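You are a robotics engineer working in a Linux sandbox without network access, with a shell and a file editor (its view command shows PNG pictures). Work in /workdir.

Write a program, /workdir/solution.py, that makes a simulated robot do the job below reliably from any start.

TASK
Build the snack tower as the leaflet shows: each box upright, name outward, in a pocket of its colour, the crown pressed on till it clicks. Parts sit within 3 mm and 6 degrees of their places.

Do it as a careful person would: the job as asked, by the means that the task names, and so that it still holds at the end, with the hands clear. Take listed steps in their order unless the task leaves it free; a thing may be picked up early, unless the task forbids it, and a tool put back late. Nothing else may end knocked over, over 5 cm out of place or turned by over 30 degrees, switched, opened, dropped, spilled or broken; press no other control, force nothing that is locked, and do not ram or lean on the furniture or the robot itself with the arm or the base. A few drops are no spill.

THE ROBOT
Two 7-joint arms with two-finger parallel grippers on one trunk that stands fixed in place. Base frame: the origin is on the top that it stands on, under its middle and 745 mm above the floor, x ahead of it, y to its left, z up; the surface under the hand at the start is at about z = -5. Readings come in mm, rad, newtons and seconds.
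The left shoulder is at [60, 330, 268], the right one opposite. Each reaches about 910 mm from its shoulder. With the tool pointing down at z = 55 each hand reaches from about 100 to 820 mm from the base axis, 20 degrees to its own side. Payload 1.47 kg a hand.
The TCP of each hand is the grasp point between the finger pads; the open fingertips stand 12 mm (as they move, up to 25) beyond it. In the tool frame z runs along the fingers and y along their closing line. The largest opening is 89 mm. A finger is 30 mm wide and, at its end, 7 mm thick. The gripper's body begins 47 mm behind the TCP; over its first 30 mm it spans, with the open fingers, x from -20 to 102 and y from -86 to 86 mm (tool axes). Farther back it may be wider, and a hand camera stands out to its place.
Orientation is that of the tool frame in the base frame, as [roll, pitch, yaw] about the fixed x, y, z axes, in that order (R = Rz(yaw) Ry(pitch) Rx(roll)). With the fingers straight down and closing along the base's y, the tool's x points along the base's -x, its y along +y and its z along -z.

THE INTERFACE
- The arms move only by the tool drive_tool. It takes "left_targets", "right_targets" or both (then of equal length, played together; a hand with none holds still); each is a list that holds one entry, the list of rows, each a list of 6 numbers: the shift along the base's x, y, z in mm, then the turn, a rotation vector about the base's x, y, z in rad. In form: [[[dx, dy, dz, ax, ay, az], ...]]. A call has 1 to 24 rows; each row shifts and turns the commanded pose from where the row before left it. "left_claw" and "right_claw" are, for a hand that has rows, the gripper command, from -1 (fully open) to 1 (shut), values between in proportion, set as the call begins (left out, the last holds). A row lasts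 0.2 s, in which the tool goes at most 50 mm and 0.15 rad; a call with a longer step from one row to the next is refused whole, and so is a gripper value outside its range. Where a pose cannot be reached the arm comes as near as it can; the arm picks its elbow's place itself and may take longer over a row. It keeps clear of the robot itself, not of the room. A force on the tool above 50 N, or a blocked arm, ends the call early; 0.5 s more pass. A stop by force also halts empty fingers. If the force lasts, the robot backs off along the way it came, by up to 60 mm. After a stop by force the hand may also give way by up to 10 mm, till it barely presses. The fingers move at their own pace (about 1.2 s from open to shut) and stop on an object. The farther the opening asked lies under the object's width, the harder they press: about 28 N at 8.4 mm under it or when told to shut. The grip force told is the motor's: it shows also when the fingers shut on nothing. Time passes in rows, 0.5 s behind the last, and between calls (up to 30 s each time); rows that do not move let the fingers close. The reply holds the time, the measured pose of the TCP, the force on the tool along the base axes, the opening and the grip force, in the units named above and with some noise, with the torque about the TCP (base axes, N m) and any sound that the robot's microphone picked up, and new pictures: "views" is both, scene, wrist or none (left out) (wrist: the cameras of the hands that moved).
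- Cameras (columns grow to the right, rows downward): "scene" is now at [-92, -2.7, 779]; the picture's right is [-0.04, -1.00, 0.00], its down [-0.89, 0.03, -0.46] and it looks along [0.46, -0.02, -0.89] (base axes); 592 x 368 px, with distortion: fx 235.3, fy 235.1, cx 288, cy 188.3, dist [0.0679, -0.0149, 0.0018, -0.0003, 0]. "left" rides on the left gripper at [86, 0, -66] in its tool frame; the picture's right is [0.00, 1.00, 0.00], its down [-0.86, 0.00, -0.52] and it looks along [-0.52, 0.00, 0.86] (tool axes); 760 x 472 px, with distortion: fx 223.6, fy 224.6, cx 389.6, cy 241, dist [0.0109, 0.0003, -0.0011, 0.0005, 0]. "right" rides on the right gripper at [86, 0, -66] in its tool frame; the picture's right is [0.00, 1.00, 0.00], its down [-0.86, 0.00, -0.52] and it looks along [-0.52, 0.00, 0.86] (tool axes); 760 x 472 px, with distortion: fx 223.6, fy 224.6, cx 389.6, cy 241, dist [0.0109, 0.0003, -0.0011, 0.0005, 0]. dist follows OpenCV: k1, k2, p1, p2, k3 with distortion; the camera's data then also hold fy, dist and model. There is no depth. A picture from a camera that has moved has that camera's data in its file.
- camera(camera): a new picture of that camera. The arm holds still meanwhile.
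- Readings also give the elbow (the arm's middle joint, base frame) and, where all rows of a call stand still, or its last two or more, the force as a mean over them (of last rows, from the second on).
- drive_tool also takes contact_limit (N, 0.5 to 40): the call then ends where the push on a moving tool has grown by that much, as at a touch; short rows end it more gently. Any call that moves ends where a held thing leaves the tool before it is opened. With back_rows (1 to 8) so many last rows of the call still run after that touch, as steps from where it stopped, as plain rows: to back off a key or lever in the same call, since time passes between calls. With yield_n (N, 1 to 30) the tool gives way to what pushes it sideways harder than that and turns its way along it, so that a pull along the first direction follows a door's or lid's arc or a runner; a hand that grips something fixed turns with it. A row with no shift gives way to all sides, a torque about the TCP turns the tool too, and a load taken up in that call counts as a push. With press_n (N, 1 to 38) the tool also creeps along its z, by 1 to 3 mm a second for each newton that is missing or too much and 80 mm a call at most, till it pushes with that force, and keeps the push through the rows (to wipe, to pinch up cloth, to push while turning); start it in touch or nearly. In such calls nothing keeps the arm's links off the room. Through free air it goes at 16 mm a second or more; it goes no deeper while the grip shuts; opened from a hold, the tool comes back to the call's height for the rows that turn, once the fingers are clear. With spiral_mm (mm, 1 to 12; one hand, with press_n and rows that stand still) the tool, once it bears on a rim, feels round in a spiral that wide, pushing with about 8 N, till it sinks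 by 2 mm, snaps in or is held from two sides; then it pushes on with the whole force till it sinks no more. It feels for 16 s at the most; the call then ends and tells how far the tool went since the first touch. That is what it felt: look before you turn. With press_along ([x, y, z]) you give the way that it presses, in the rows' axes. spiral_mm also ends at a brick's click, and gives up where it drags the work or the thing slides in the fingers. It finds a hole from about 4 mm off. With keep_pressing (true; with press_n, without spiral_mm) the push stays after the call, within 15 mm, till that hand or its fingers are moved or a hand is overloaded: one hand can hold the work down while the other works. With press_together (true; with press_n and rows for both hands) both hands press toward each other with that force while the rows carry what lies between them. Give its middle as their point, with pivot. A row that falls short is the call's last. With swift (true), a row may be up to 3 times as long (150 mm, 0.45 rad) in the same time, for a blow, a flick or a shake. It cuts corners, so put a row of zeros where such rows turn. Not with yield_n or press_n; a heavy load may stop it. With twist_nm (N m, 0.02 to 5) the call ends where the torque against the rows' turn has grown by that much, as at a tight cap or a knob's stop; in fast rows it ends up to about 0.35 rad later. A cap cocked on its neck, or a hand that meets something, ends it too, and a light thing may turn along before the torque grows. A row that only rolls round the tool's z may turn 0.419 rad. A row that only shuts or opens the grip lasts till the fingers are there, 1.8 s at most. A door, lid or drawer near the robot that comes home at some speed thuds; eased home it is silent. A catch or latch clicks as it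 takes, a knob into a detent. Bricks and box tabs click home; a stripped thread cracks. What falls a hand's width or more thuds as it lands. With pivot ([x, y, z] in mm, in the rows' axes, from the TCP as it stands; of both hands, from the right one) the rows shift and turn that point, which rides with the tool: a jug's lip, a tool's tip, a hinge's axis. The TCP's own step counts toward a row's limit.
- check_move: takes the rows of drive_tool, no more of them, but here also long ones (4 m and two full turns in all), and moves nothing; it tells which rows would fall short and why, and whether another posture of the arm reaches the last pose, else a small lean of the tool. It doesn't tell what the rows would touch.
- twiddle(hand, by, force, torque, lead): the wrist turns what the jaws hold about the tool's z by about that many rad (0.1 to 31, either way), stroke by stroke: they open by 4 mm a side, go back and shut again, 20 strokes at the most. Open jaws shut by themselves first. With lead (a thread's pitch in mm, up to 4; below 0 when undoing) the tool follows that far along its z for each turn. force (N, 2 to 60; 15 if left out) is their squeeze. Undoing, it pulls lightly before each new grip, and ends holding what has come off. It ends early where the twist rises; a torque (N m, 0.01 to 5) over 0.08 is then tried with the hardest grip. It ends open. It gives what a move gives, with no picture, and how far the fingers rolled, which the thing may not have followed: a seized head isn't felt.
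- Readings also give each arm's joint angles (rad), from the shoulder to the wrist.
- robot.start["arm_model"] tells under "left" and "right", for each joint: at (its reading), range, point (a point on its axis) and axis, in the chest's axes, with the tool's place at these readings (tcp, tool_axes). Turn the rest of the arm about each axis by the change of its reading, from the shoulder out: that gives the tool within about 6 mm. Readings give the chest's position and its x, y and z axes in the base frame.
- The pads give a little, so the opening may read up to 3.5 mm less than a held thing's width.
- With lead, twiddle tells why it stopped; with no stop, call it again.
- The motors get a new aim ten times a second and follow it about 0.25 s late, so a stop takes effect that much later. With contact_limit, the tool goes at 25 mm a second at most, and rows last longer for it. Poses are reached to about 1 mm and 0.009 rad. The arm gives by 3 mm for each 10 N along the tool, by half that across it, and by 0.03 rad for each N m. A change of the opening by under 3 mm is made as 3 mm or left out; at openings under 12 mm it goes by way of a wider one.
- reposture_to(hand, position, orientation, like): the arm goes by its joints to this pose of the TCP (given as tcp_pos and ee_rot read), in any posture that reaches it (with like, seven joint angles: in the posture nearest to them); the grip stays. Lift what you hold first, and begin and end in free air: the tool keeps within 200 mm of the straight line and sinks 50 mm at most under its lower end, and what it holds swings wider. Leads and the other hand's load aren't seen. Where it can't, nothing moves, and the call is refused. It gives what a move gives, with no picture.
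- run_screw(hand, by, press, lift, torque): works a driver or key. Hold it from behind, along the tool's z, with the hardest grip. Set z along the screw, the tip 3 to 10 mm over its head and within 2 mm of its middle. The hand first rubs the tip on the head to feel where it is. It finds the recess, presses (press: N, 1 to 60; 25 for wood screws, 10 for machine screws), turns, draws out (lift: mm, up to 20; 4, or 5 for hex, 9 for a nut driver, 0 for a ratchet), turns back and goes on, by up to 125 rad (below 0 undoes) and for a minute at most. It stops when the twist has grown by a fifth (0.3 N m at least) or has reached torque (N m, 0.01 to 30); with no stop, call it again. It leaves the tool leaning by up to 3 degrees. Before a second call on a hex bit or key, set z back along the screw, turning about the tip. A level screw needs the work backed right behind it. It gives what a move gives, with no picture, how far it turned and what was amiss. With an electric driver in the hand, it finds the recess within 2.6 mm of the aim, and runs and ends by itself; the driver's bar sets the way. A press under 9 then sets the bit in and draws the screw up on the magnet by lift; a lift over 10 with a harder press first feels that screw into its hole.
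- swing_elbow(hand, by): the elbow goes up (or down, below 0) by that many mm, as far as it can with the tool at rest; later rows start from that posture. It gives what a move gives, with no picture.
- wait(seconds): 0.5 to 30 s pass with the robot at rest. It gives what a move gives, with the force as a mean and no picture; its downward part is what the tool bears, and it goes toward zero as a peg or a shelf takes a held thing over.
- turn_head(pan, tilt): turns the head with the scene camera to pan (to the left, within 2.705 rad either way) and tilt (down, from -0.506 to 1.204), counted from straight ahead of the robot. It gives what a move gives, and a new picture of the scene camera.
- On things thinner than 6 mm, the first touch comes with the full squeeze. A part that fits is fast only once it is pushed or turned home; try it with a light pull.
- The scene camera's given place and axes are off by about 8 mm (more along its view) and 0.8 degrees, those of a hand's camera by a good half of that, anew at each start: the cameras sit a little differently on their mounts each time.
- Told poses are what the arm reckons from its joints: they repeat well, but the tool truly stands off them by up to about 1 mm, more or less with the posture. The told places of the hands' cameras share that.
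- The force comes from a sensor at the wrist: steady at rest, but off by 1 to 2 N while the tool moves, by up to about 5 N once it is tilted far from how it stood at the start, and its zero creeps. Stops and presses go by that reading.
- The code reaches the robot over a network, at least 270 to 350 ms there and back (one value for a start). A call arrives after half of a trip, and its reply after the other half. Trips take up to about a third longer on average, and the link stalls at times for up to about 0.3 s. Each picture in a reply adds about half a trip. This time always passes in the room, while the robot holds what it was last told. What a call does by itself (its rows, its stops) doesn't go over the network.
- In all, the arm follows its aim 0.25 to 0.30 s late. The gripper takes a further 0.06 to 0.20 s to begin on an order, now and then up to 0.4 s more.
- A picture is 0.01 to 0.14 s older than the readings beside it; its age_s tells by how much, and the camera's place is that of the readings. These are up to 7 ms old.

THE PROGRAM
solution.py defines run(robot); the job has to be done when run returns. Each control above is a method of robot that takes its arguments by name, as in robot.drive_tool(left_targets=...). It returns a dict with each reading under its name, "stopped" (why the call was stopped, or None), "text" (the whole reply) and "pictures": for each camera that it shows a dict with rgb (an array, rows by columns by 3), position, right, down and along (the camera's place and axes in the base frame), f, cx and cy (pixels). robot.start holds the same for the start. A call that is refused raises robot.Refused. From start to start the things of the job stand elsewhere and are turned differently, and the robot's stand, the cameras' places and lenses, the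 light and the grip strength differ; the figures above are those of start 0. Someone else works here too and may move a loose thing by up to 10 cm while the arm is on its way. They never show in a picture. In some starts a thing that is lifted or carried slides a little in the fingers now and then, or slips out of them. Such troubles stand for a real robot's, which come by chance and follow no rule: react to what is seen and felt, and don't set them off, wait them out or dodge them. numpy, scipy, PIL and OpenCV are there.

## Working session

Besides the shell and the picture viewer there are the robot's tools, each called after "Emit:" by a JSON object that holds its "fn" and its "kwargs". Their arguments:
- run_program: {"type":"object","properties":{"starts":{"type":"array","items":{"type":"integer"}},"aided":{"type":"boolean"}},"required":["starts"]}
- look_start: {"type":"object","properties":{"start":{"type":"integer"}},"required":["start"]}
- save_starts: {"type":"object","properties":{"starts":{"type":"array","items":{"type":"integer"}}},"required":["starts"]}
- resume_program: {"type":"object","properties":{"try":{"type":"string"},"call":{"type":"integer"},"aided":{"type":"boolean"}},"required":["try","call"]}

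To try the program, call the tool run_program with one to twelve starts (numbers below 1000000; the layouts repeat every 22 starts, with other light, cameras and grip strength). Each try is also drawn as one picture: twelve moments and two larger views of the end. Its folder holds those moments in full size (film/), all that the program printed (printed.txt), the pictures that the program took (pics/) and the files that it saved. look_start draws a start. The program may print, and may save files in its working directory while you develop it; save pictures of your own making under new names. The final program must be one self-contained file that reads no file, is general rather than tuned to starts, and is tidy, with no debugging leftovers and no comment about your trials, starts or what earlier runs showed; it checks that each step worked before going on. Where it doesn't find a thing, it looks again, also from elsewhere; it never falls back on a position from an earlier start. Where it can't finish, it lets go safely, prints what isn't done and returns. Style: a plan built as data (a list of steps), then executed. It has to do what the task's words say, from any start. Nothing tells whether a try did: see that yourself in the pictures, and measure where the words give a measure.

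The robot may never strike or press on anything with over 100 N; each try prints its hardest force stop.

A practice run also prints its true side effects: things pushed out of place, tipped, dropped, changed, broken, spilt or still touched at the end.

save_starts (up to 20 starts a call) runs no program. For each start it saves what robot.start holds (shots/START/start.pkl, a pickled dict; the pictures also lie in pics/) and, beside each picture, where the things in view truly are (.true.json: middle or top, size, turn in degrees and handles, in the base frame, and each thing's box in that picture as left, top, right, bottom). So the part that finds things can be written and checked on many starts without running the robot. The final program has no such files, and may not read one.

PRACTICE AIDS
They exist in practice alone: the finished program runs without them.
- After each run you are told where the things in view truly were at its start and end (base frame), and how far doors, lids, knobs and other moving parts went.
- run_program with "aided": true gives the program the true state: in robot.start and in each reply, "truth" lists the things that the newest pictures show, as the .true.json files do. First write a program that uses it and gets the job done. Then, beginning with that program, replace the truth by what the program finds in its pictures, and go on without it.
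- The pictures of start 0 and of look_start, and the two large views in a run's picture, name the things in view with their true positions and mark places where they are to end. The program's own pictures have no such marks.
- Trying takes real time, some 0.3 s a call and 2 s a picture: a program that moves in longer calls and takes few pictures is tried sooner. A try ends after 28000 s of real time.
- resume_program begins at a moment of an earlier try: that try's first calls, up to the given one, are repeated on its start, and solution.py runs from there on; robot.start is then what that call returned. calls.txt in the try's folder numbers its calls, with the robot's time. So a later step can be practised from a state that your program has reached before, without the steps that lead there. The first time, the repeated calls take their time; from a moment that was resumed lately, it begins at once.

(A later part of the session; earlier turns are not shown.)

```bash
cd /workdir && cat src/25* src/30* src/35*
```

```text
# ---------------------------------------------------------------- the robot's build

SIDES = ("left", "right")
SHOULDERS = {"left": np.array([60.0, 330, 268]), "right": np.array([60.0, -330, 268])}
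SIGNS = {"left": np.array([-1, 1, -1, 1, -1, 1, -1]), "right": np.ones(7)}
UPPER_ARM, FOREARM, WRIST = np.array([[52.5, 0, 293], [-77.5, 0, 342.5], [-76, 0, 246.8]])
JOINT_RANGE = np.array([[-2.9, -1.95, -2.9, 0.55, -2.9, -1.55, -2.9],
                        [2.9, 2.0, 2.9, 3.08, 2.9, 3.0, 2.9]])
DOWN = turn(1, np.pi)


def arm_at(side, joints):
    """The tool's pose and the balls (x, y, z, radius) that fill the arm, for joint angles."""
    q = np.moveaxis(joints * SIGNS[side], -1, 0)
    shoulder = frame(SHOULDERS[side], turn(2, q[0]) @ turn(1, q[1]))
    upper = shoulder @ spin(q[2])
    fore = upper @ frame(UPPER_ARM, turn(1, q[3]))
    wrist = fore @ frame(FOREARM, turn(2, q[4]) @ turn(1, q[5]))
    centres = np.concatenate([
        carried(shoulder, [(0, 65 * SIGNS[side][0], 0), (0, 35 * SIGNS[side][0], 75)]),
        carried(upper, [(0, 0, 150), (20, 0, 225), UPPER_ARM]),
        carried(fore, [(-65, 0, 60), (-77, 0, 130), (-77, 0, 200), (-77, 0, 270), FOREARM]),
        carried(wrist, [(-76, 0, 0), (-76, 0, 55)])], -2)
    radii = np.broadcast_to([75, 70, 65, 70, 75, 65, 55, 62, 68, 65, 55, 45], centres.shape[:-1])
    return wrist @ frame(WRIST, turn(2, q[6] - np.pi)), np.append(centres, radii[..., None], -1)


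def postures_for(side, tool, q7):
    """The joint angles that give a tool pose, for each angle of the last joint that allows it."""
    wrist = tool[:3, :3] @ turn(2, np.pi - q7)
    span = tool[:3, 3] - wrist @ WRIST - SHOULDERS[side]
    a, b = length(UPPER_ARM), length(FOREARM)
    bend = np.arctan2(UPPER_ARM[0], UPPER_ARM[2]) - np.arctan2(FOREARM[0], FOREARM[2])
    with np.errstate(invalid="ignore", divide="ignore"):
        q4 = np.arccos((length(span) ** 2 - a * a - b * b) / (2 * a * b)) + bend
        in_fore, in_wrist = turn(1, -q4) @ UPPER_ARM + FOREARM, np.einsum("nji,nj->ni", wrist, span)
        q5 = np.arcsin(-in_wrist[:, 1] / in_fore[:, 0])
        q6 = (np.arctan2(in_fore[:, 0] * np.cos(q5), in_fore[:, 2])
              - np.arctan2(in_wrist[:, 0], in_wrist[:, 2]) + np.pi) % (2 * np.pi) - np.pi
        upper = wrist @ turn(1, -q6) @ turn(2, -q5) @ turn(1, -q4)
        sign = np.where(upper[:, 2, 0] > 0, -1, 1)
        q = np.c_[np.arctan2(sign * upper[:, 1, 2], sign * upper[:, 0, 2]),
                  sign * np.arccos(upper[:, 2, 2]),
                  np.arctan2(sign * upper[:, 2, 1], -sign * upper[:, 2, 0]), q4, q5, q6, q7]
        return q[((q > JOINT_RANGE[0]) & (q < JOINT_RANGE[1])).all(1)] * SIGNS[side]


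def joints_for(side, tool, near=None):
    """Joint angles for a tool pose: elbow up, or nearest to those given; None if out of reach."""
    best, spans = (np.zeros(7), (2.89, 0.03)) if near is None else (near, (0.7, 0.01))
    for span in spans:
        q = postures_for(side, tool, best[6] * SIGNS[side][6] + np.linspace(-span, span, 161))
        if not len(q):
            return None
        best = q[np.argmin(q[:, 2] ** 2 + 2 * q[:, 4] ** 2 if near is None else length(q - near))]
    return best


@lru_cache(maxsize=None)
def hand_balls(gap):
    """Balls (x, y, z, radius) that fill the hand at an opening, in the tool's frame."""
    tip, half = tip_reach(gap), gap / 2
    joint = np.array([0, half + 12, tip - 47])
    knuckle = np.array([0, np.interp(gap, (0, 45, 89), (44, 65, 79)),
                        np.interp(gap, (0, 45, 89), (-43, -51, -68))])
    jaw = [(lattice((-11.5, -4, 4, 11.5), [half + 3.5], [tip - 3.5]), 3.7),
           (lattice((-9, 0, 9), [half + 6.5], tip - np.array([15, 24, 33, 42])), 6.7),
           (joint + np.linspace(0, 1, 5)[:, None] * (knuckle - joint), 9.5)]
    parts = jaw + [(centres * (1, -1, 1), radius) for centres, radius in jaw] + [
        (lattice((-12, 10), (-41, -20, 0, 20, 41), [-59]), 13),
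        (lattice([0], (-24, 0, 24), (-82, -110)), 31), (lattice([0], (-14, 14), (-138, -165)), 40),
        (np.array([(-40, 0, -90), (-40, 0, -108)]), 21), (np.array([(88, 0, -80)]), 24),
        (np.array([(60, 0, -102)]), 12)]
    return np.concatenate([np.c_[centres, np.full(len(centres), radius)] for centres, radius in parts])


def carried_balls(pose, balls):
    centres = carried(pose, balls[:, :3])
    return np.append(centres, np.broadcast_to(balls[:, 3:], centres.shape[:-1] + (1,)), -1)


def robot_balls(side, joints):
    """Balls that fill an arm and its open hand."""
    tool, balls = arm_at(side, joints)
    return np.r_[balls, carried_balls(tool, lattice((-20, 60), (-45, 45), (-90, -15), [50]))]


def gap_between(balls, others):
    balls = balls.reshape(-1, 1, 4)
    return (length(balls[..., :3] - others[:, :3]) - balls[..., 3] - others[:, 3]).min()


def trunk_points():
    """Points on the parts of the robot that never move: the arms' columns and the head's stand."""
    column, stand = Shape(pitch=6), Shape(pitch=6)
    column.lathe([(64, 0), (66, 50), (66, 320)], ANY)
    stand.lathe([(52, 0), (52, 90)], ANY)
    stand.block((-115, -35, 82), (78, 35, 108), ANY)
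    stand.block((-42, -20, 108), (28, 20, 800), ANY)
    points = stand.patches[:, :3] - 0.17 * np.maximum(stand.patches[:, 2:3] - 108, 0) * X
    return np.concatenate([points] + [column.patches[:, :3] + shoulder * (1, 1, 0)
                                      for shoulder in SHOULDERS.values()])


TRUNK = cKDTree(trunk_points())
TRUNK_BALLS = np.r_[lattice([60], (-330, 330), np.arange(0, 290, 40), [52]),
                    lattice([0], [0], (20, 60), [48]), lattice((-80, -30, 10, 50), [0], [95], [32]),
                    [(10 - 0.17 * z, 0, z, 26) for z in range(130, 500, 35)]]


# ---------------------------------------------------------------- pictures

HUES = {WOOD: (24, 45, 0.18), YELLOW: (45, 85, 0.22), GREEN: (85, 175, 0.07),
        LILAC: (245, 280, 0.1), VIOLET: (280, 306, 0.1), PINK: (325, 378, 0.085),
        MAGENTA: (306, 340, 0.19)}


class Lens:
    """What is learnt about one hand camera: how it sits on its mount and what white looks like."""

    def __init__(self):
        self.error = np.zeros(6)
        self.mount = np.eye(4)
        self.white = np.ones(3, np.float32)

    def shift(self, step):
        self.error = self.error + step
        self.mount = nudged(np.eye(4), self.error)

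    def balance(self, views):
        colours = np.concatenate([cv2.blur(view.rgb, (3, 3))[::4, ::4].reshape(-1, 3)
                                  for view in views]).astype(np.float32)
        colours = colours[(colours.max(1) < 248) & (colours.min(1) > 0.45 * np.percentile(colours, 90))]
        self.white = np.median(colours / colours[:, 1:2], 0)


class View:
    """One picture of a hand camera, with the hand and the arms as they stood."""

    def __init__(self, picture, lens, tool, gap, balls):
        axes = np.array([picture[name] for name in ("right", "down", "along")], float).T
        self.told = frame(picture["position"], Rotation.from_matrix(axes).as_matrix())
        self.focal = np.array([picture["f"], picture.get("fy", picture["f"])], float)
        self.centre = np.array([picture["cx"], picture["cy"]]) - 0.5
        self.distortion = np.array(picture.get("dist", np.zeros(5)), float)
        self.rgb = np.ascontiguousarray(picture["rgb"], np.uint8)
        self.size = np.array(self.rgb.shape[1::-1])
        self.lens, self.tool, self.hand, self.balls = lens, tool, hand_shape(round(gap)), balls

    @property
    def eye(self):
        return self.told @ self.lens.mount

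    def project(self, points):
        """Pixels and depths of points."""
        eye = self.eye
        local = (points - eye[:3, 3]) @ eye[:3, :3]
        depth = np.maximum(local[..., 2], 1e-3)
        x, y = (local[..., 0] / depth).clip(-3, 3), (local[..., 1] / depth).clip(-3, 3)
        k1, k2, p1, p2, k3 = self.distortion
        square = np.minimum(x * x + y * y, 5)
        scale = 1 + square * (k1 + square * (k2 + square * k3)) + 2 * (p1 * y + p2 * x)
        bent = np.stack([x * scale + p2 * square, y * scale + p1 * square], -1)
        return bent * self.focal + self.centre, depth

    def shows(self, points, bodies):
        """Which points are in the picture and hidden by neither the robot nor the bodies."""
        pixels, _ = self.project(points)
        shown = ((pixels > 6) & (pixels < self.size - 7)).all(1)
        eye = self.eye[:3, 3]
        rays, centres = points - eye, self.balls[:, :3] - eye
        ahead = np.clip(unit(rays) @ centres.T, 0, length(rays)[:, None])
        shown &= ((centres ** 2).sum(1) - 2 * ahead * (unit(rays) @ centres.T) + ahead ** 2
                  > self.balls[:, 3] ** 2).all(1)
        for shape, pose, grown in [(self.hand, self.tool, 0.7)] + bodies:
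            if shown.any():
                back = inverse(pose)
                shown[shown] = ~shape.hides(carried(back, points[shown]), carried(back, eye), grown)
        return shown

    @cached_property
    def light(self):
        """The picture in proportion to the light, where a blurred edge keeps its place."""
        return self.rgb.astype(np.float32) ** 2 / 255

    @cached_property
    def labels(self):
        """The colour class of each pixel."""
        image = cv2.GaussianBlur(self.rgb.astype(np.float32), (0, 0), 0.8)
        burnt = image > 251
        image /= self.lens.white
        image = np.where(burnt, image.max(2, keepdims=True), image)
        red, green, blue = cv2.split(np.log(image + 8))
        chroma, hue = cv2.cartToPolar(red - (green + blue) / 2, 0.866 * (green - blue),
                                      angleInDegrees=True)
        labels = np.where(chroma < 0.16, PALE, OTHER).astype(np.uint8)
        for label, (first, last, least) in HUES.items():
            labels[((hue - first) % 360 < last - first) & (chroma > least)] = label
        labels[burnt.any(2) & np.isin(labels, (PALE, OTHER, GREEN))] = GLARE
        columns, rows = self.size // 6
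        pixels = lattice(spread(rows, 1), spread(columns, 1))[:, ::-1] * self.size
        rays = np.c_[(pixels - self.centre) / self.focal, np.ones(len(pixels))]
        sinking = np.maximum(-rotated(self.eye, rays)[:, 2], 0.3)
        shown = self.shows(carried(self.eye, rays * (0.8 * self.eye[2, 3] / sinking)[:, None]), [])
        return labels * cv2.resize(shown.reshape(rows, columns).astype(np.uint8), tuple(self.size))

    def read(self, image, points):
        """The values that an image of this view has at points."""
        pixels = (self.project(points)[0] + 0.5).astype(int).clip(0, self.size - 1)
        return image[pixels[..., 1], pixels[..., 0]]

    def blank(self, labels, shape, pose):
        """Marks as unseen the pixels whose colour the shape accounts for."""
        pixels, depth = self.project(carried(pose, shape.patches[:, :3]))
        inside = ((pixels > 0) & (pixels < self.size - 1)).all(1)
        for colour in set(shape.patches[inside, 6].astype(int)) - {PALE, LABEL, BARE, ANY}:
            own = inside & (shape.patches[:, 6] == colour)
            brush = min(int((shape.pitch / 2 + 2) * self.focal[0] / depth[own].mean()), 20) + 2
            dots = np.rint(pixels[own]).astype(int)
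            low, high = np.maximum(dots.min(0) - brush, 0), dots.max(0) + brush + 1
            window = labels[low[1]:high[1], low[0]:high[0]]
            cover = np.zeros_like(window)
            cover[tuple((dots - low).T[::-1])] = 1
            cover = cv2.dilate(cover, np.ones((2 * brush + 1,) * 2, np.uint8))
            window[(cover > 0) & (AGREEMENT[colour, window] > 0)] = UNSEEN


class EdgeSearch:
    """The steps in colour that lie across a shape's edges, near where a pose puts them."""

    def __init__(self, view, shape, pose, reach, bodies):
        eye = view.eye
        points = carried(pose, shape.edges[:, :3])
        ways, edge_on, averted = (rotated(pose, shape.edges[:, k:k + 3]) for k in (3, 6, 9))
        sight = unit(points - eye[:3, 3])
        keep = abs((sight * edge_on).sum(1)) <= 0.044 * length(np.cross(sight, ways))
        keep &= (abs((sight * ways).sum(1)) < 0.97) & ((sight * averted).sum(1) >= 0)
        keep[keep] = view.shows(points[keep], [(shape, pose, -0.2)] + bodies)
        self.points, ways = points[keep], ways[keep]
        self.count = len(ways)
        if not self.count:
            return
        pixels, depth = view.project(self.points)
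        motion = view.project(self.points[:, None] + 0.01 * np.eye(3))[0] - pixels[:, None]
        along = unit(np.einsum("ni,nij->nj", ways, motion))
        across = along[:, ::-1] * (-1, 1)
        self.slopes = 100 * np.einsum("nij,nj->ni", motion, across)
        self.half = int(np.clip(reach * view.focal[0] / np.median(depth), 2, 40) * 2) + 4
        offsets = np.arange(-self.half - 2, self.half + 3) / 2
        profile = 0
        for aside in (-1, 0, 1):
            track = (pixels + aside * along)[:, None] + offsets[:, None] * across[:, None]
            profile += cv2.remap(view.light, track.astype(np.float32), None, cv2.INTER_CUBIC,
                                 borderMode=cv2.BORDER_REPLICATE) / 3
        profile = cv2.GaussianBlur(profile, (7, 1), 1.1)
        change = length(profile[:, 2:] - profile[:, :-2])
        before, here, after = change[:, :-2], change[:, 1:-1], change[:, 2:]
        contrast = here / (2 * profile[:, 2:-2].mean(2) + 20)
        self.strength = (here > before) * (here >= after) * ((contrast - 0.02) / 0.06).clip(0, 1)
        self.places = offsets[2:-2] + (after - before) / 4 / np.maximum(
            2 * here - before - after, 1e-3)
        self.pixels, self.across = pixels, across

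    def jacobian(self, origin):
        """Pixels across each edge for a twist of the shape about the origin."""
        return np.c_[self.slopes, np.cross(self.points - origin, self.slopes)]

    def votes(self, shifts, blur):
        """How many edge points meet a step, for each row of shifts."""
        bell = np.exp(-0.5 * (np.arange(-12, 13) / 2 / blur) ** 2)
        wide = np.pad(self.strength, ((0, 0), (13, 13)))
        near = (np.lib.stride_tricks.sliding_window_view(wide, 25, 1) * bell).max(2)
        index = np.rint(2 * shifts + self.half + 1).clip(0, near.shape[1] - 1).astype(int)
        return near[np.arange(self.count), index].sum(-1)

    def nearest(self, shift, blur):
        """Place and weight of the likeliest step for each edge point after a shift."""
        weights = self.strength * np.exp(-0.5 * ((self.places - shift[:, None]) / blur) ** 2)
        best = np.arange(self.count), weights.argmax(1)
        return self.places[best], weights[best]


Fit = namedtuple("Fit", "pose support count")


def fit_edges(views, shape, pose, freedom, bodies=()):
    """The pose that lays the shape's edges on those seen.

    The rows of freedom are the twists by which the pose may well be off.
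    """
    freedom = freedom[length(freedom) > 0]
    corners = rotated(pose, shape.edges[::5, :3])[:, None]
    doubt = length(freedom[:, :3] + np.cross(freedom[:, 3:], corners)).max()
    total, support, count = np.zeros(len(freedom)), 0.0, 0
    for reach, scales in ((2.5 * doubt, (1, 0.5, 0.2)), (2, ())):
        now = nudged(pose, total @ freedom)
        searches = [EdgeSearch(view, shape, now, reach, list(bodies)) for view in views]
        searches = [search for search in searches if search.count]
        count = sum(search.count for search in searches)
        if count < 8:
            return Fit(pose, 0.0, count)
        slopes = [search.jacobian(now[:3, 3]) @ freedom.T for search in searches]
        step = 0 * total
        for scale in scales:
            tries = np.r_[[step], step + scale * CHANCE.normal(size=(700, len(step)))]
            votes = sum(search.votes(tries @ slope.T, np.clip(scale * search.half / 16, 0.7, 2))
                        for search, slope in zip(searches, slopes))
            step = tries[np.argmax(votes / count - 0.006 * (tries ** 2).sum(1))]
        matrix = np.concatenate(slopes)
        for blur in (1.5, 1.2, 1, 0.8, 0.8):
            places, weights = np.concatenate(
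                [search.nearest(slope @ step, blur) for search, slope in zip(searches, slopes)], 1)
            weighted = matrix.T * weights
            step = np.linalg.solve(weighted @ matrix + np.eye(len(step)), weighted @ places - total)
        total, support = total + step, weights.mean()
    return Fit(nudged(pose, total @ freedom), support, count)


def loose(sideways, turning, upward=0.0, leaning=0.0):
    """The freedom of a thing that stands: mm sideways and upward, degrees otherwise."""
    return np.diag([sideways, sideways, upward, leaning * DEG, leaning * DEG, turning * DEG])



def play_in_hand(tool, pose, swivel):
    """The freedom of a thing between the fingers, where it may also swivel by some degrees."""
    axes, lever = tool[:3, :3].T, pose[:3, 3] - carried(tool, 12 * Z)
    twists = np.r_[np.c_[axes, 0 * axes], np.c_[np.cross(axes, lever), axes] * DEG]
    return twists * np.array([1.2, 0.1 * swivel, 1.5, 0.3 * swivel, 2, swivel])[:, None]

Sighting = namedtuple("Sighting", "view index points pixels search weights")


def finger_view(views):
    """A view in the tool's frame in which all but the camera's own fingers is washed out."""
    view = copy(views[0])
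    view.light = sum(each.light for each in views) / len(views)
    view.told = np.mean([inverse(each.tool) @ each.told for each in views], 0)
    view.tool, view.hand, view.balls = np.eye(4), Shape(), np.zeros((0, 4))
    return view


def sighting_of(view, index, shape, pose, freedom, bodies, trust):
    """Where one view shows a shape's edge points, or None; trust is in mm."""
    fit = fit_edges([view], shape, pose, freedom, bodies)
    search = EdgeSearch(view, shape, fit.pose, 1, bodies)
    if fit.support < 0.5 or search.count < 30:
        return None
    places, weights = search.nearest(np.zeros(search.count), 0.8)
    weights /= (trust * (length(search.slopes) + 1)) ** 2 * np.sqrt(search.count)
    return Sighting(view, index, carried(inverse(fit.pose), search.points),
                    search.pixels + places[:, None] * search.across, search, weights)


def adjust(sightings, lenses, poses):
    """Sets the lenses' mounts, and returns the poses on the table, that suit all sightings.

    A sighting without an index is one of the camera's own fingers.
    """
    size = 6 * len(lenses) + 1 + 3 * len(poses)
    stiffness = np.full(size, 0.05)
    stiffness[:6 * len(lenses)] = np.tile([6, 6, 8, DEG, DEG, DEG], len(lenses)) ** -2
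    for tolerance in (20, 8, 4, 2, 1.5, 1.5):
        matrix, pull = np.diag(stiffness), np.zeros(size)
        pull[:6 * len(lenses)] = -np.concatenate([lens.error for lens in lenses])
        pull *= stiffness
        for view, index, points, pixels, search, weights in sightings:
            pose, eye = view.tool if index is None else poses[index], view.eye
            misses = ((pixels - view.project(carried(pose, points))[0]) * search.across).sum(1)
            rows, first = np.zeros((len(points), size)), 6 * lenses.index(view.lens)
            rows[:, first:first + 6] = -search.jacobian(eye[:3, 3]) @ np.kron(np.eye(2), eye[:3, :3])
            if index is not None:
                first = 6 * len(lenses) + 3 * index
                rows[:, [first, first + 1, first + 2, -1]] = (
                    search.jacobian(pose[:3, 3])[:, [0, 1, 5, 2]] * (1, 1, DEG, 1))
            weighted = rows.T * weights / (1 + (misses / tolerance) ** 2) ** 2
            matrix += weighted @ rows
            pull += weighted @ misses
        step = np.linalg.solve(matrix, pull)
        for lens, change in zip(lenses, step[:6 * len(lenses)].reshape(-1, 6)):
            lens.shift(change)
        poses = [nudged(pose, (x, y, step[-1], 0, 0, yaw * DEG))
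                 for pose, (x, y, yaw) in zip(poses, step[6 * len(lenses):-1].reshape(-1, 3))]
    return poses
```

```bash
cd /workdir && cat src/37* src/40* src/48*
```

```text
def agreement_table():
    """How well each colour seen (column) bears out each colour expected (row)."""
    table = np.full((ANY + 1, ANY + 1), -0.4)
    white = [PALE, GLARE]
    table[:, white] = -0.8
    np.fill_diagonal(table, 1)
    table[[PALE, LABEL]], table[[BARE, ANY]], table[:, UNSEEN] = -0.6, 0, 0
    for expected, seen, value in (
            (PALE, white, 0.1), (LABEL, white, 0.3), (GOLD, YELLOW, 1), (GOLD, [WOOD, GLARE], 0.1),
            (GOLD, PALE, -0.3), (BARE, WOOD, -2), (LILAC, VIOLET, 0.5), (LILAC, GLARE, -0.4),
            (VIOLET, LILAC, 0.3), (PINK, [MAGENTA, GLARE], 0), (MAGENTA, PINK, 0.5),
            (WOOD, PINK, 0.1)):
        table[expected, seen] = value
    return table


AGREEMENT = agreement_table()
Match = namedtuple("Match", "gain quality weight")


def colour_match(pictures, patches, poses, agreement=AGREEMENT):
    """How well labelled views (view, labels) bear out the patches at each of the poses."""
    points, areas = carried(poses, patches[:, :3]), rotated(poses, patches[:, 3:6])
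    colours = patches[:, 6].astype(int)
    gain, most = np.zeros((2,) + poses.shape[:-2])
    for view, labels in pictures:
        rays = view.eye[:3, 3] - points
        pixels = np.maximum((areas * rays).sum(-1), 0) / length(rays) ** 3 * view.focal.prod()
        seen = view.read(labels, points)
        gain += (pixels * agreement[colours, seen]).sum(-1)
        most += (pixels * agreement.max(1)[colours] * (seen != UNSEEN)).sum(-1)
    return Match(gain, gain / (most + 20), most)


def thinned(patches, count):
    """So many of the patches, standing for them all."""
    patches = CHANCE.permutation(patches[patches[:, 6] != ANY])
    patches[:, 3:6] *= max(1, len(patches) / count)
    return patches[:count]


def fit_colours(pictures, shape, pose, freedom, scales=(1, 0.5, 0.25, 0.1)):
    """The pose near the given one whose colours explain most of the pictures."""
    for scale in scales:
        steps = scale * CHANCE.normal(size=(120, len(freedom)))
        steps[0] = 0
        poses = nudged(pose, steps @ freedom)
        patches = thinned(shape.patches, round(120 / scale ** 0.6))
        pose = poses[colour_match(pictures, patches, poses).gain.argmax()]
    return pose


def colour_guesses(pictures, shape, rest, spots, count):
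    """Likely poses of a shape that rests in a given way at one of the spots, turned anyhow."""
    patches = thinned(shape.patches[~np.isin(shape.patches[:, 6], (PALE, LABEL))], 400)
    turned = spin(CHANCE.uniform(0, 2 * np.pi, len(patches))) @ rest
    patches = np.c_[carried(turned, patches[:, None, :3])[:, 0],
                    rotated(turned, patches[:, None, 3:6])[:, 0], patches[:, 6]]
    patches = patches[patches[:, 5] > -0.1]
    lenient = np.where(AGREEMENT < -1, AGREEMENT, AGREEMENT.clip(0))
    for share, kept in ((16, max(300, len(spots) // 12)), (120, None)):
        match = colour_match(pictures, patches[:share], frame(spots), lenient)
        spots = spots[np.argsort(-match.gain / (match.weight + 0.1 * match.weight.max() + 1e-9))[:kept]]
    guesses = []
    while len(spots) and len(guesses) < count:
        poses = frame(spots[0], turn(2, np.arange(0, 360, 7.5) * DEG)) @ rest
        for scales in ((1, 0.5), (0.5, 0.2)):
            pose = poses[colour_match(pictures, thinned(shape.patches, 400), poses).gain.argmax()]
            pose = fit_colours(pictures, shape, pose, loose(8, 12), scales)
            poses[:, :3, 3] = pose[:3, 3]
        guesses.append(pose)
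        spots = spots[length(spots - spots[0]) > 32]
    return guesses



# ---------------------------------------------------------------- the parts and how to hold them

Grip = namedtuple("Grip", "tool width cost")


def grips_at(centre, headings, width, cost=0.0, depth=11, most=180):
    """Grips whose fingertips reach so deep past a point of a part, tilted up to so many degrees.

    At heading 0 the fingers close along the part's y.
    """
    tilts = [tilt for tilt in range(-165, 181, 15) if abs(tilt) <= most]
    return [Grip(frame(centre, turn(2, heading) @ turn(1, tilt) @ turn(2, flip) @ DOWN)
                 @ frame((depth - tip_reach(width)) * Z), width, cost)
            for heading, tilt, flip in lattice(headings, tilts, (0, 180)) * DEG]


def box_grips(height):
    grips = []
    for level, extra in ((height - 15, 0), (height / 2, 3), (20, 5)):
        for aside in (0, -1, 1):
            grips += grips_at((12 * aside, 0, level), [0], 18, extra + 3 * abs(aside))
            grips += grips_at((0, 5 * aside, level), [90], 42, extra + 1 + abs(aside))
    return grips


def hoop_grips(radius, top, bow):
    return (grips_at((0, -radius - 12, bow), [90], 2 * bow, 0, bow - top - 2, 0)
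            + grips_at((0, -radius - 12, 1.15 * bow), [90], 2 * bow, 3, 6, 45)
            + [grip for heading in range(45, 316, 30) for grip in grips_at(
                turn(2, heading * DEG) @ (0, 0.5 - radius, top - 3), [heading], 4, 8, 8, 30)])


class Kind:
    """A kind of part.

    usual: how well its colours and its edges match in a good sighting.
    squeeze: by how much the fingers are told to close past its width.
    sinks: how far it goes down into its seat from where it could first touch.
    swivel: by how many degrees it may turn about the fingers; 0 if they square it up.
    play: by how much its pose may be off when it is looked at again.
    rests: the ways, other than upright, in which it can lie on the table.
    twins: the turns that leave its outline, but not its colours, as they are.
    vague_turns: turns about its axis that only its edges tell apart.
    """

    def __init__(self, name, shape, usual, grips=(), squeeze=9, sinks=17, swivel=1.5, count=1,
                 play=loose(2, 4), rests=(), twins=(np.eye(4),), vague_turns=()):
        self.name, self.shape, self.count, self.grips = name, shape, count, grips
        self.usual_quality, self.usual_support = usual
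        self.squeeze, self.sinks, self.swivel, self.play = squeeze, sinks, swivel, play
        self.twins, self.vague_turns = np.array(twins), np.array(vague_turns) * DEG
        self.rests = [np.eye(4)]
        for axis, degrees in rests:
            rotation = turn(axis, degrees * DEG)
            points = shape.points @ rotation.T
            self.rests.append(frame(-np.r_[points[:, :2].mean(0), points[:, 2].min()], rotation))


def box_kind(name, colour, height, quality):
    return Kind(name, box_shape(colour, height), (quality, 0.75), box_grips(height), squeeze=5,
                swivel=0, count=4, rests=[(0, 90), (0, -90), (1, 90), (1, -90), (0, 180)],
                twins=spin([0, np.pi]), vague_turns=(-30, -15, 15, 30))


def hoop_kind(name, measures, support, sinks):
    return Kind(name, hoop_shape(*measures), (0.85, support), hoop_grips(*measures), sinks=sinks,
                twins=spin(np.arange(0, 360, 1.5) * DEG))


ALL_ROUND = range(0, 180, 15)
KINDS = {kind.name: kind for kind in (
    Kind("base", base_shape(), (0.5, 0.85), grips_at((0, 0, 26), (0, 90), 14, 0, 6, 30),
         twins=spin([0, np.pi / 4])),
    Kind("tier", tier_shape(), (0.4, 0.82), grips_at((0, 0, 54), ALL_ROUND, 24),
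         rests=[(0, 132)], vague_turns=range(15, 90, 15)),
    hoop_kind("large hoop", (84.2, 17, 26), 0.8, 60), hoop_kind("small hoop", (55.2, 13, 20), 0.7, 49),
    Kind("drum", drum_shape(), (0.85, 0.78), grips_at((0, 0, 60), ALL_ROUND, 56),
         rests=[(0, 90)], vague_turns=range(15, 90, 15)),
    box_kind("yellow box", YELLOW, 75, 0.8), box_kind("green box", GREEN, 75, 0.7),
    box_kind("purple box", LILAC, 62, 0.7),
    Kind("crown", crown_shape(), (0.9, 0.8), grips_at((0, 0, 18), ALL_ROUND, 38), sinks=11,
         rests=[(0, 90), (0, 180)]),
    Kind("holder", holder_shape(), (0.8, 0.8)),
    Kind("topper", topper_shape(), (0.6, 0.7), grips_at((0, -0.6, 69), [0], 5, most=90),
         play=loose(1, 4, 0.5, 1.5), rests=[(0, 90), (0, -90)], twins=spin([0, np.pi])))}

def stereo_points(first, second):
    """Points on the well textured surfaces that two views side by side both show."""
    way = second.eye[:3, 3] - first.eye[:3, 3]
    if length(way) < 20:
        return np.zeros((0, 3))
    down = unit(np.cross(first.eye[:3, 2], way))
    axes = np.array([unit(way), down, np.cross(unit(way), down)])
    (width, height), focal, margin = first.size, first.focal[0], 96
    pixels = lattice(np.arange(height), np.arange(-margin, width))[:, ::-1] - first.centre
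    rays = (np.c_[pixels / focal, np.ones(len(pixels))] @ axes).reshape(height, -1, 3)
    images, seen = [], []
    for view in (first, second):
        source = view.project(view.eye[:3, 3] + rays)[0].astype(np.float32)
        images.append(cv2.remap(cv2.GaussianBlur(view.rgb, (0, 0), 0.7), source, None, cv2.INTER_LINEAR))
        seen.append(cv2.remap(view.labels, source, None, cv2.INTER_NEAREST) != UNSEEN)
    matcher = cv2.StereoSGBM_create(0, margin, 5, P1=400, P2=1600, disp12MaxDiff=1,
                                    uniquenessRatio=20, speckleWindowSize=40, speckleRange=1)
    disparity = matcher.compute(*images) / 16
    texture = abs(cv2.Sobel(images[0], cv2.CV_32F, 1, 0)).max(2)
    good = (disparity > 9) & seen[0] & (texture > 60)
    return first.eye[:3, 3] + rays[good] * (focal * length(way) / disparity[good])[:, None]


def survey_points(views, table):
    """Points on all that stands about: raised ones that two pairs of views agree on, and
    flat ones where the table is covered by something coloured."""
    clouds = [stereo_points(*pair) for pair in zip(views[::2], views[1::2])]
    clouds = [gridded(cloud[cloud[:, 2] > table + 35], 4) for cloud in clouds]
    raised = np.concatenate(clouds)
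    raised = raised[sum(cKDTree(cloud).query(raised)[0] < 10 for cloud in clouds) >= 2]
    flat = lattice(np.arange(-100, 800, 8), np.arange(-800, 800, 8), [table + 10])
    labels = np.array([view.read(view.labels, flat) for view in views])
    coloured = (~np.isin(labels, (UNSEEN, PALE, GLARE))).sum(0)
    return np.r_[raised, flat[coloured > 0.7 * (labels != UNSEEN).sum(0) + 0.5]]


def solid_clutter(points, table):
    """The points that lie in large patches, drawn out into posts somewhat taller than they."""
    points = points[cKDTree(points).query(points, [6])[0][:, 0] < 14]
    cells = tuple((points[:, :2] / 14 + 100).astype(int).clip(0, 199).T)
    covered = np.zeros((200, 200), np.uint8)
    covered[cells] = 1
    _, patches, sizes, _ = cv2.connectedComponentsWithStats(covered)
    points = points[sizes[patches[cells], cv2.CC_STAT_AREA] > 22]
    posts = [np.c_[points[:, :2], table + share * (points[:, 2] - table)]
             for share in np.linspace(0.05, 1.25, 25)]
    return gridded(np.concatenate(posts), 10)
```

```bash
cd /workdir && cat src/50*
```

```text
# ---------------------------------------------------------------- what stands where

class Thing:
    """A part: where it is (None: not known), and the part and seat that it has been fitted to."""

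    def __init__(self, kind):
        self.kind, self.name, self.shape = kind, kind.name, kind.shape
        self.pose = self.last_place = self.parent = self.seat = None
        self.faced = False


Finding = namedtuple("Finding", "merit pose quality support weight count")


class Scene:
    """What the program knows of the table."""

    def __init__(self):
        self.table, self.tower_in_doubt = 0.0, False
        self.things = [Thing(kind) for kind in KINDS.values() for _ in range(kind.count)]
        self.clutter = cKDTree(lattice(np.arange(150, 900, 30), np.arange(-900, 900, 30), [200]))
        self.table_spots = np.zeros((0, 3))

    def named(self, name):
        return [thing for thing in self.things if thing.name == name]

    def the(self, name):
        return self.named(name)[0]

    def known(self, but=()):
        return [thing for thing in self.things if thing.pose is not None and thing not in but]

    def bodies(self, but=()):
        return [(thing.shape, thing.pose, 1.0) for thing in self.known(but)]

    def points(self, but=()):
        return np.concatenate([np.zeros((0, 3))] + [carried(thing.pose, thing.shape.points)
                                                    for thing in self.known(but)])

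    def move(self, thing, pose):
        """Notes a new pose; what has been fitted to the thing goes along."""
        for other in self.known():
            if other.parent is thing:
                self.move(other, pose @ inverse(thing.pose) @ other.pose)
        thing.pose, thing.last_place = pose, pose[:3, 3]

    def forget(self, thing):
        """Notes that a thing is not where it was; the tower is later sought as a whole."""
        if thing.name == "base" or any(other.parent is thing for other in self.things):
            self.tower_in_doubt = True
        else:
            thing.pose = thing.parent = thing.seat = None

    def tower(self):
        """The base and the parts that have been fitted, from the foot up."""
        fitted = [thing for thing in self.things if thing.seat]
        return [self.the("base")] + sorted(fitted, key=lambda thing: PLAN.index(thing.seat.step))

    def unexplained(self, views, but=()):
        """The views with their labels, less the pixels that the known things account for."""
        pictures = [(view, view.labels.copy()) for view in views]
        for view, labels in pictures:
            for thing in self.known(but):
                view.blank(labels, thing.shape, thing.pose)
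        return pictures

    def shown_match(self, thing, pictures, pose):
        """How well the colours match on those patches of the thing that nothing hides."""
        patches = thinned(thing.shape.patches, 500)
        points = carried(pose, patches[:, :3] + unit(patches[:, 3:6]))
        bodies = self.bodies([thing]) + [(thing.shape, pose, -1.0)] * (thing.name not in ("base", "tier"))
        gain, _, weight = np.sum([colour_match([picture], patches[picture[0].shows(points, bodies)], pose)
                                  for picture in pictures], 0)
        return Match(gain, gain / (weight + 20) / thing.kind.usual_quality, weight)

    def judge(self, thing, pictures, pose, freedom):
        """Fits the thing near a pose; a merit above 1 means that it is there."""
        views = [view for view, _ in pictures]
        fit = fit_edges(views, thing.shape, pose, freedom, self.bodies([thing]))
        match = self.shown_match(thing, pictures, fit.pose)
        support = fit.support / thing.kind.usual_support if fit.count > 14 else 0.7 * (match.quality > 0.4)
        return Finding(0.6 * match.quality + support, fit.pose, match.quality, support, match.weight,
                       fit.count)

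    def track(self, thing, views, freedom=None, facing=False):
        """Fits the thing anew near its known pose; False if the views show that it is not there."""
        pictures = self.unexplained(views, [thing])
        freedom = thing.kind.play if freedom is None else freedom
        finding = self.judge(thing, pictures, thing.pose, freedom)
        if finding.weight < 60 and finding.count < 20:
            return True
        if finding.merit < 1.1:
            pose = fit_colours(pictures, thing.shape, thing.pose, 3 * freedom)
            other = self.judge(thing, pictures, pose, freedom)
            finding = other if other.merit > finding.merit + 0.15 and other.count > 14 else finding
        if finding.merit > 0.8:
            self.move(thing, self.face(thing, pictures, finding.pose) if facing else finding.pose)
        return finding.merit > 0.8

    def track_in_hand(self, thing, view, held):
        """The thing's pose in the tool's frame, or None.  A squeezed box is narrower than its
        shape, so only its edges from finger to finger are used, and only a clear shift counts."""
        self.move(thing, view.tool @ held)
        if not thing.kind.swivel:
            thing.shape = thing.shape.edges_along(held[1, :3])
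        found = self.track(thing, [view], play_in_hand(view.tool, thing.pose, thing.kind.swivel))
        thing.shape, seen = thing.kind.shape, inverse(view.tool) @ thing.pose
        if not found:
            return None
        return held if not thing.kind.swivel and is_near(held, seen, 1.6, 1.5) else seen

    def review(self, view, but):
        """Forgets the loose things under the camera that are gone; tells whether there are any."""
        gone = []
        for thing in self.known(but):
            if thing.parent is None and unit(view.eye[:3, 3] - thing.pose[:3, 3])[2] > 0.72:
                match = self.shown_match(thing, [(view, view.labels)], thing.pose)
                if match.weight > 250 and match.quality < 0.3 and not self.track(thing, [view]):
                    gone.append(thing)
        for thing in gone:
            self.forget(thing)
        return bool(gone)

    def settle(self, thing, seat):
        """Notes whether the thing, as last seen, is in the seat."""
        seated = is_near(thing.pose, self.seat_pose(seat), 5, 10)
        thing.parent, thing.seat = (self.the(seat.step.on), seat) if seated else (None, None)

    def find_tower(self, views):
        """Finds the base, with all that is on it, near where it was."""
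        base, *parts = self.tower()
        if self.track(base, views, loose(2, 2, 1)):
            return True
        whole, was = Shape(), base.pose
        for thing in [base] + parts:
            points, areas, colours = np.split(thing.shape.patches, (3, 6), 1)
            points, areas = carried(thing.pose, points), rotated(thing.pose, areas)
            shown = np.any([view.shows(points + unit(areas), self.bodies([thing])) for view in views], 0)
            whole.add_patches(carried(inverse(was), points[shown]), rotated(inverse(was), areas[shown]),
                              colours[shown, 0])
        pictures = self.unexplained(views, [base] + parts)
        for guess in colour_guesses(pictures, whole, np.eye(4), self.spots(was[:3, 3]), 3):
            poses = guess @ spin(np.radians(QUARTERS))
            gains = colour_match(pictures, whole.patches, poses).gain
            self.move(base, poses[np.argmax(gains * (1 + 0.01 * poses[:, :, 0] @ was[:, 0]))])
            if self.track(base, views, loose(3, 4)):
                return True
        self.move(base, was)
        return False

    def check_tower(self, views):
        """Looks at each fitted part; returns those that are out of their seats."""
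        parts = self.tower()[1:]
        for thing in parts:
            bearing = any(other.parent is thing for other in parts)
            found = self.track(thing, views, loose(1.5, 3, 1.5, 0.7), facing=True)
            if found and not bearing:
                self.settle(thing, thing.seat)
            elif not bearing:
                self.forget(thing)
        return [thing for thing in parts if thing.seat is None]

    def face(self, thing, pictures, pose):
        """Chooses among the poses that share one outline; notes whether the choice was clear."""
        poses = pose @ thing.kind.twins
        gains = colour_match(pictures, thing.shape.patches, poses).gain
        clear = len(gains) == 1 or gains.max() - np.median(gains) > 20
        if thing.faced and not clear:
            return pose
        thing.faced = clear
        return poses[gains.argmax()]

    def seek(self, thing, pictures, spots, rests, count, freedom):
        """Findings of the thing, resting in one of these ways at one of the spots; best first."""
        findings = []
        for rest in rests:
            for pose in colour_guesses(pictures, thing.shape, rest, spots, count):
                first = self.judge(thing, pictures, pose, freedom)
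                if first.merit > 0.6 and first.weight > 25:
                    tries = [nudged(first.pose, np.r_[0, 0, 0, angle * first.pose[:3, 2]])
                             for angle in thing.kind.vague_turns]
                    first = max([first] + [self.judge(thing, pictures, other, loose(2, 5))
                                           for other in tries], key=lambda each: each.merit)
                    thing.faced = False
                    pose = self.face(thing, pictures, first.pose)
                    findings.append(self.judge(thing, pictures, pose, freedom / 2))
        return sorted(findings, key=lambda finding: -finding.merit)

    def detect(self, name, views, spots, rests=(np.eye(4),), freedom=loose(2, 3)):
        """Looks for the unknown things of a kind, resting in one of these ways at the spots."""
        missing = [thing for thing in self.named(name) if thing.pose is None]
        while missing:
            pictures = self.unexplained(views)
            findings = self.seek(missing[0], pictures, spots, rests, len(missing) + 3, freedom)
            taken = []
            for finding in findings:
                if missing and finding.merit * min(1, finding.weight / 60) > 1.1 and all(
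                        apart(finding.pose, pose)[0] > 25 for pose in taken):
                    thing = missing.pop()
                    thing.faced = False
                    self.move(thing, self.face(thing, pictures, finding.pose))
                    taken.append(finding.pose)
            if not taken:
                break

    def free_seats(self, step):
        taken = [thing.seat for thing in self.things]
        return [Seat(step, turned) for turned in step.turns if Seat(step, turned) not in taken]

    def find_in_seats(self, thing, views):
        pictures, tower = self.unexplained(views), [part.name for part in self.tower()]
        for step in PLAN:
            for seat in self.free_seats(step) if step.part == thing.name and step.on in tower else ():
                finding = self.judge(thing, pictures, self.seat_pose(seat), loose(1.5, 3, 1.5))
                if finding.merit > 1.1 and finding.weight > 60 and finding.quality > 0.3:
                    self.move(thing, self.face(thing, pictures, finding.pose))
                    return self.settle(thing, seat)

    def search(self, thing, views, spots):
        """Looks for a lost thing in its seats, then standing and lying at any of the spots."""
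        self.find_in_seats(thing, views)
        if thing.pose is None and thing.name == "topper":
            holder = self.the("holder")
            if holder.pose is not None and not self.track(holder, views):
                self.forget(holder)
            self.detect("holder", views, spots)
            self.find_topper(views)
        else:
            self.detect(thing.name, views, spots)
        if thing.pose is None and thing.kind.rests[1:]:
            self.detect(thing.name, views, spots, thing.kind.rests[1:])

    def calibrate(self, views):
        """Learns the cameras' mounts and the table's height from the base and the tier."""
        things = [thing for thing in self.known() if thing.name in ("base", "tier")]
        lenses = list(dict.fromkeys(view.lens for view in views))
        for doubt in (6, 3, 1):
            sightings = [sighting_of(view, index, thing.shape, thing.pose, loose(doubt, doubt, doubt),
                                     self.bodies([thing]), 0.5)
                         for view in views for index, thing in enumerate(things)]
            for lens in lenses if doubt < 6 else ():
                view = finger_view([view for view in views if view.lens is lens])
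                sightings.append(sighting_of(view, None, fingertip_shape(), view.tool,
                                             loose(1, 0, 2 * doubt), [], 0.1))
            poses = adjust(list(filter(None, sightings)), lenses, [thing.pose for thing in things])
            for thing, pose in zip(things, poses):
                self.move(thing, pose)
                self.table = pose[2, 3]

    def refine(self, views):
        """Calibrates with all the views and fits the parts on the table anew."""
        self.calibrate(views)
        self.forget(self.the("topper"))
        for thing in self.known():
            self.move(thing, frame((self.table - thing.pose[2, 3]) * Z) @ thing.pose)
            self.track(thing, views, facing=True)
        self.find_topper(views)

    def read_survey(self, views):
        """Finds the parts and the clutter in pairs of views; False if even the base is missing."""
        for lens in {view.lens for view in views}:
            lens.balance([view for view in views if view.lens is lens])
        base, pictures = self.the("base"), self.unexplained(views[::2])
        pose = max(colour_guesses(pictures, base.shape, np.eye(4), self.spots(), 4),
                   key=lambda pose: colour_match(pictures, base.shape.patches, pose).gain)
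        self.move(base, pose)
        self.calibrate(views)
        base.pose = None
        for name in KINDS:
            if name != "topper":
                self.detect(name, views[::2], self.spots())
            if base.pose is None:
                return False
            if name == "tier":
                self.calibrate(views)
        self.refine(views)
        points = survey_points(views, self.table)
        robot = np.concatenate([view.balls for view in views[::2]])
        for centre in np.unique(robot, axis=0):
            points = points[length(points - centre[:3]) > centre[3] + 25]
        ours = cKDTree(np.r_[self.points(), TRUNK.data])
        self.clutter = cKDTree(solid_clutter(points[ours.query(points)[0] > 25], self.table))
        self.map_table()
        return True

    def map_table(self):
        """Notes the spots that are surely on the table: those between the parts and the arms."""
        hull = Delaunay(np.r_[self.points()[::20], list(SHOULDERS.values())][:, :2])
        spots = self.spots()
        self.table_spots = spots[hull.find_simplex(spots[:, :2]) >= 0]

    def seat_pose(self, seat):
        step, degrees = seat
        front = self.the(step.facing).pose[:3, 0]
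        heading = np.arctan2(front[1], front[0]) + degrees * DEG
        return (frame(self.the(step.on).pose[:3, 3], turn(2, heading))
                @ frame((0, -step.radius, step.height)))

    def spots(self, near=None):
        spots = lattice(np.arange(-100, 850, 12), np.arange(-850, 750, 12), [self.table])
        return spots if near is None else spots[length((spots - near)[:, :2]) < 220]

    def find_topper(self, views):
        """Looks for the topper in its holder."""
        topper, holder = self.the("topper"), self.the("holder")
        if holder.pose is not None:
            pictures = self.unexplained(views, [topper])
            poses = holder.pose @ frame(12 * Z, turn(2, np.arange(0, 360, 10) * DEG))
            gains = colour_match(pictures, topper.shape.patches, poses).gain
            finding = max((self.judge(topper, pictures, pose, loose(0.5, 5, 0, 2))
                           for pose in poses[np.argsort(-gains)[:4]]), key=lambda each: each.merit)
            if finding.merit > 1:
                topper.faced = False
                self.move(topper, self.face(topper, pictures, finding.pose))
```

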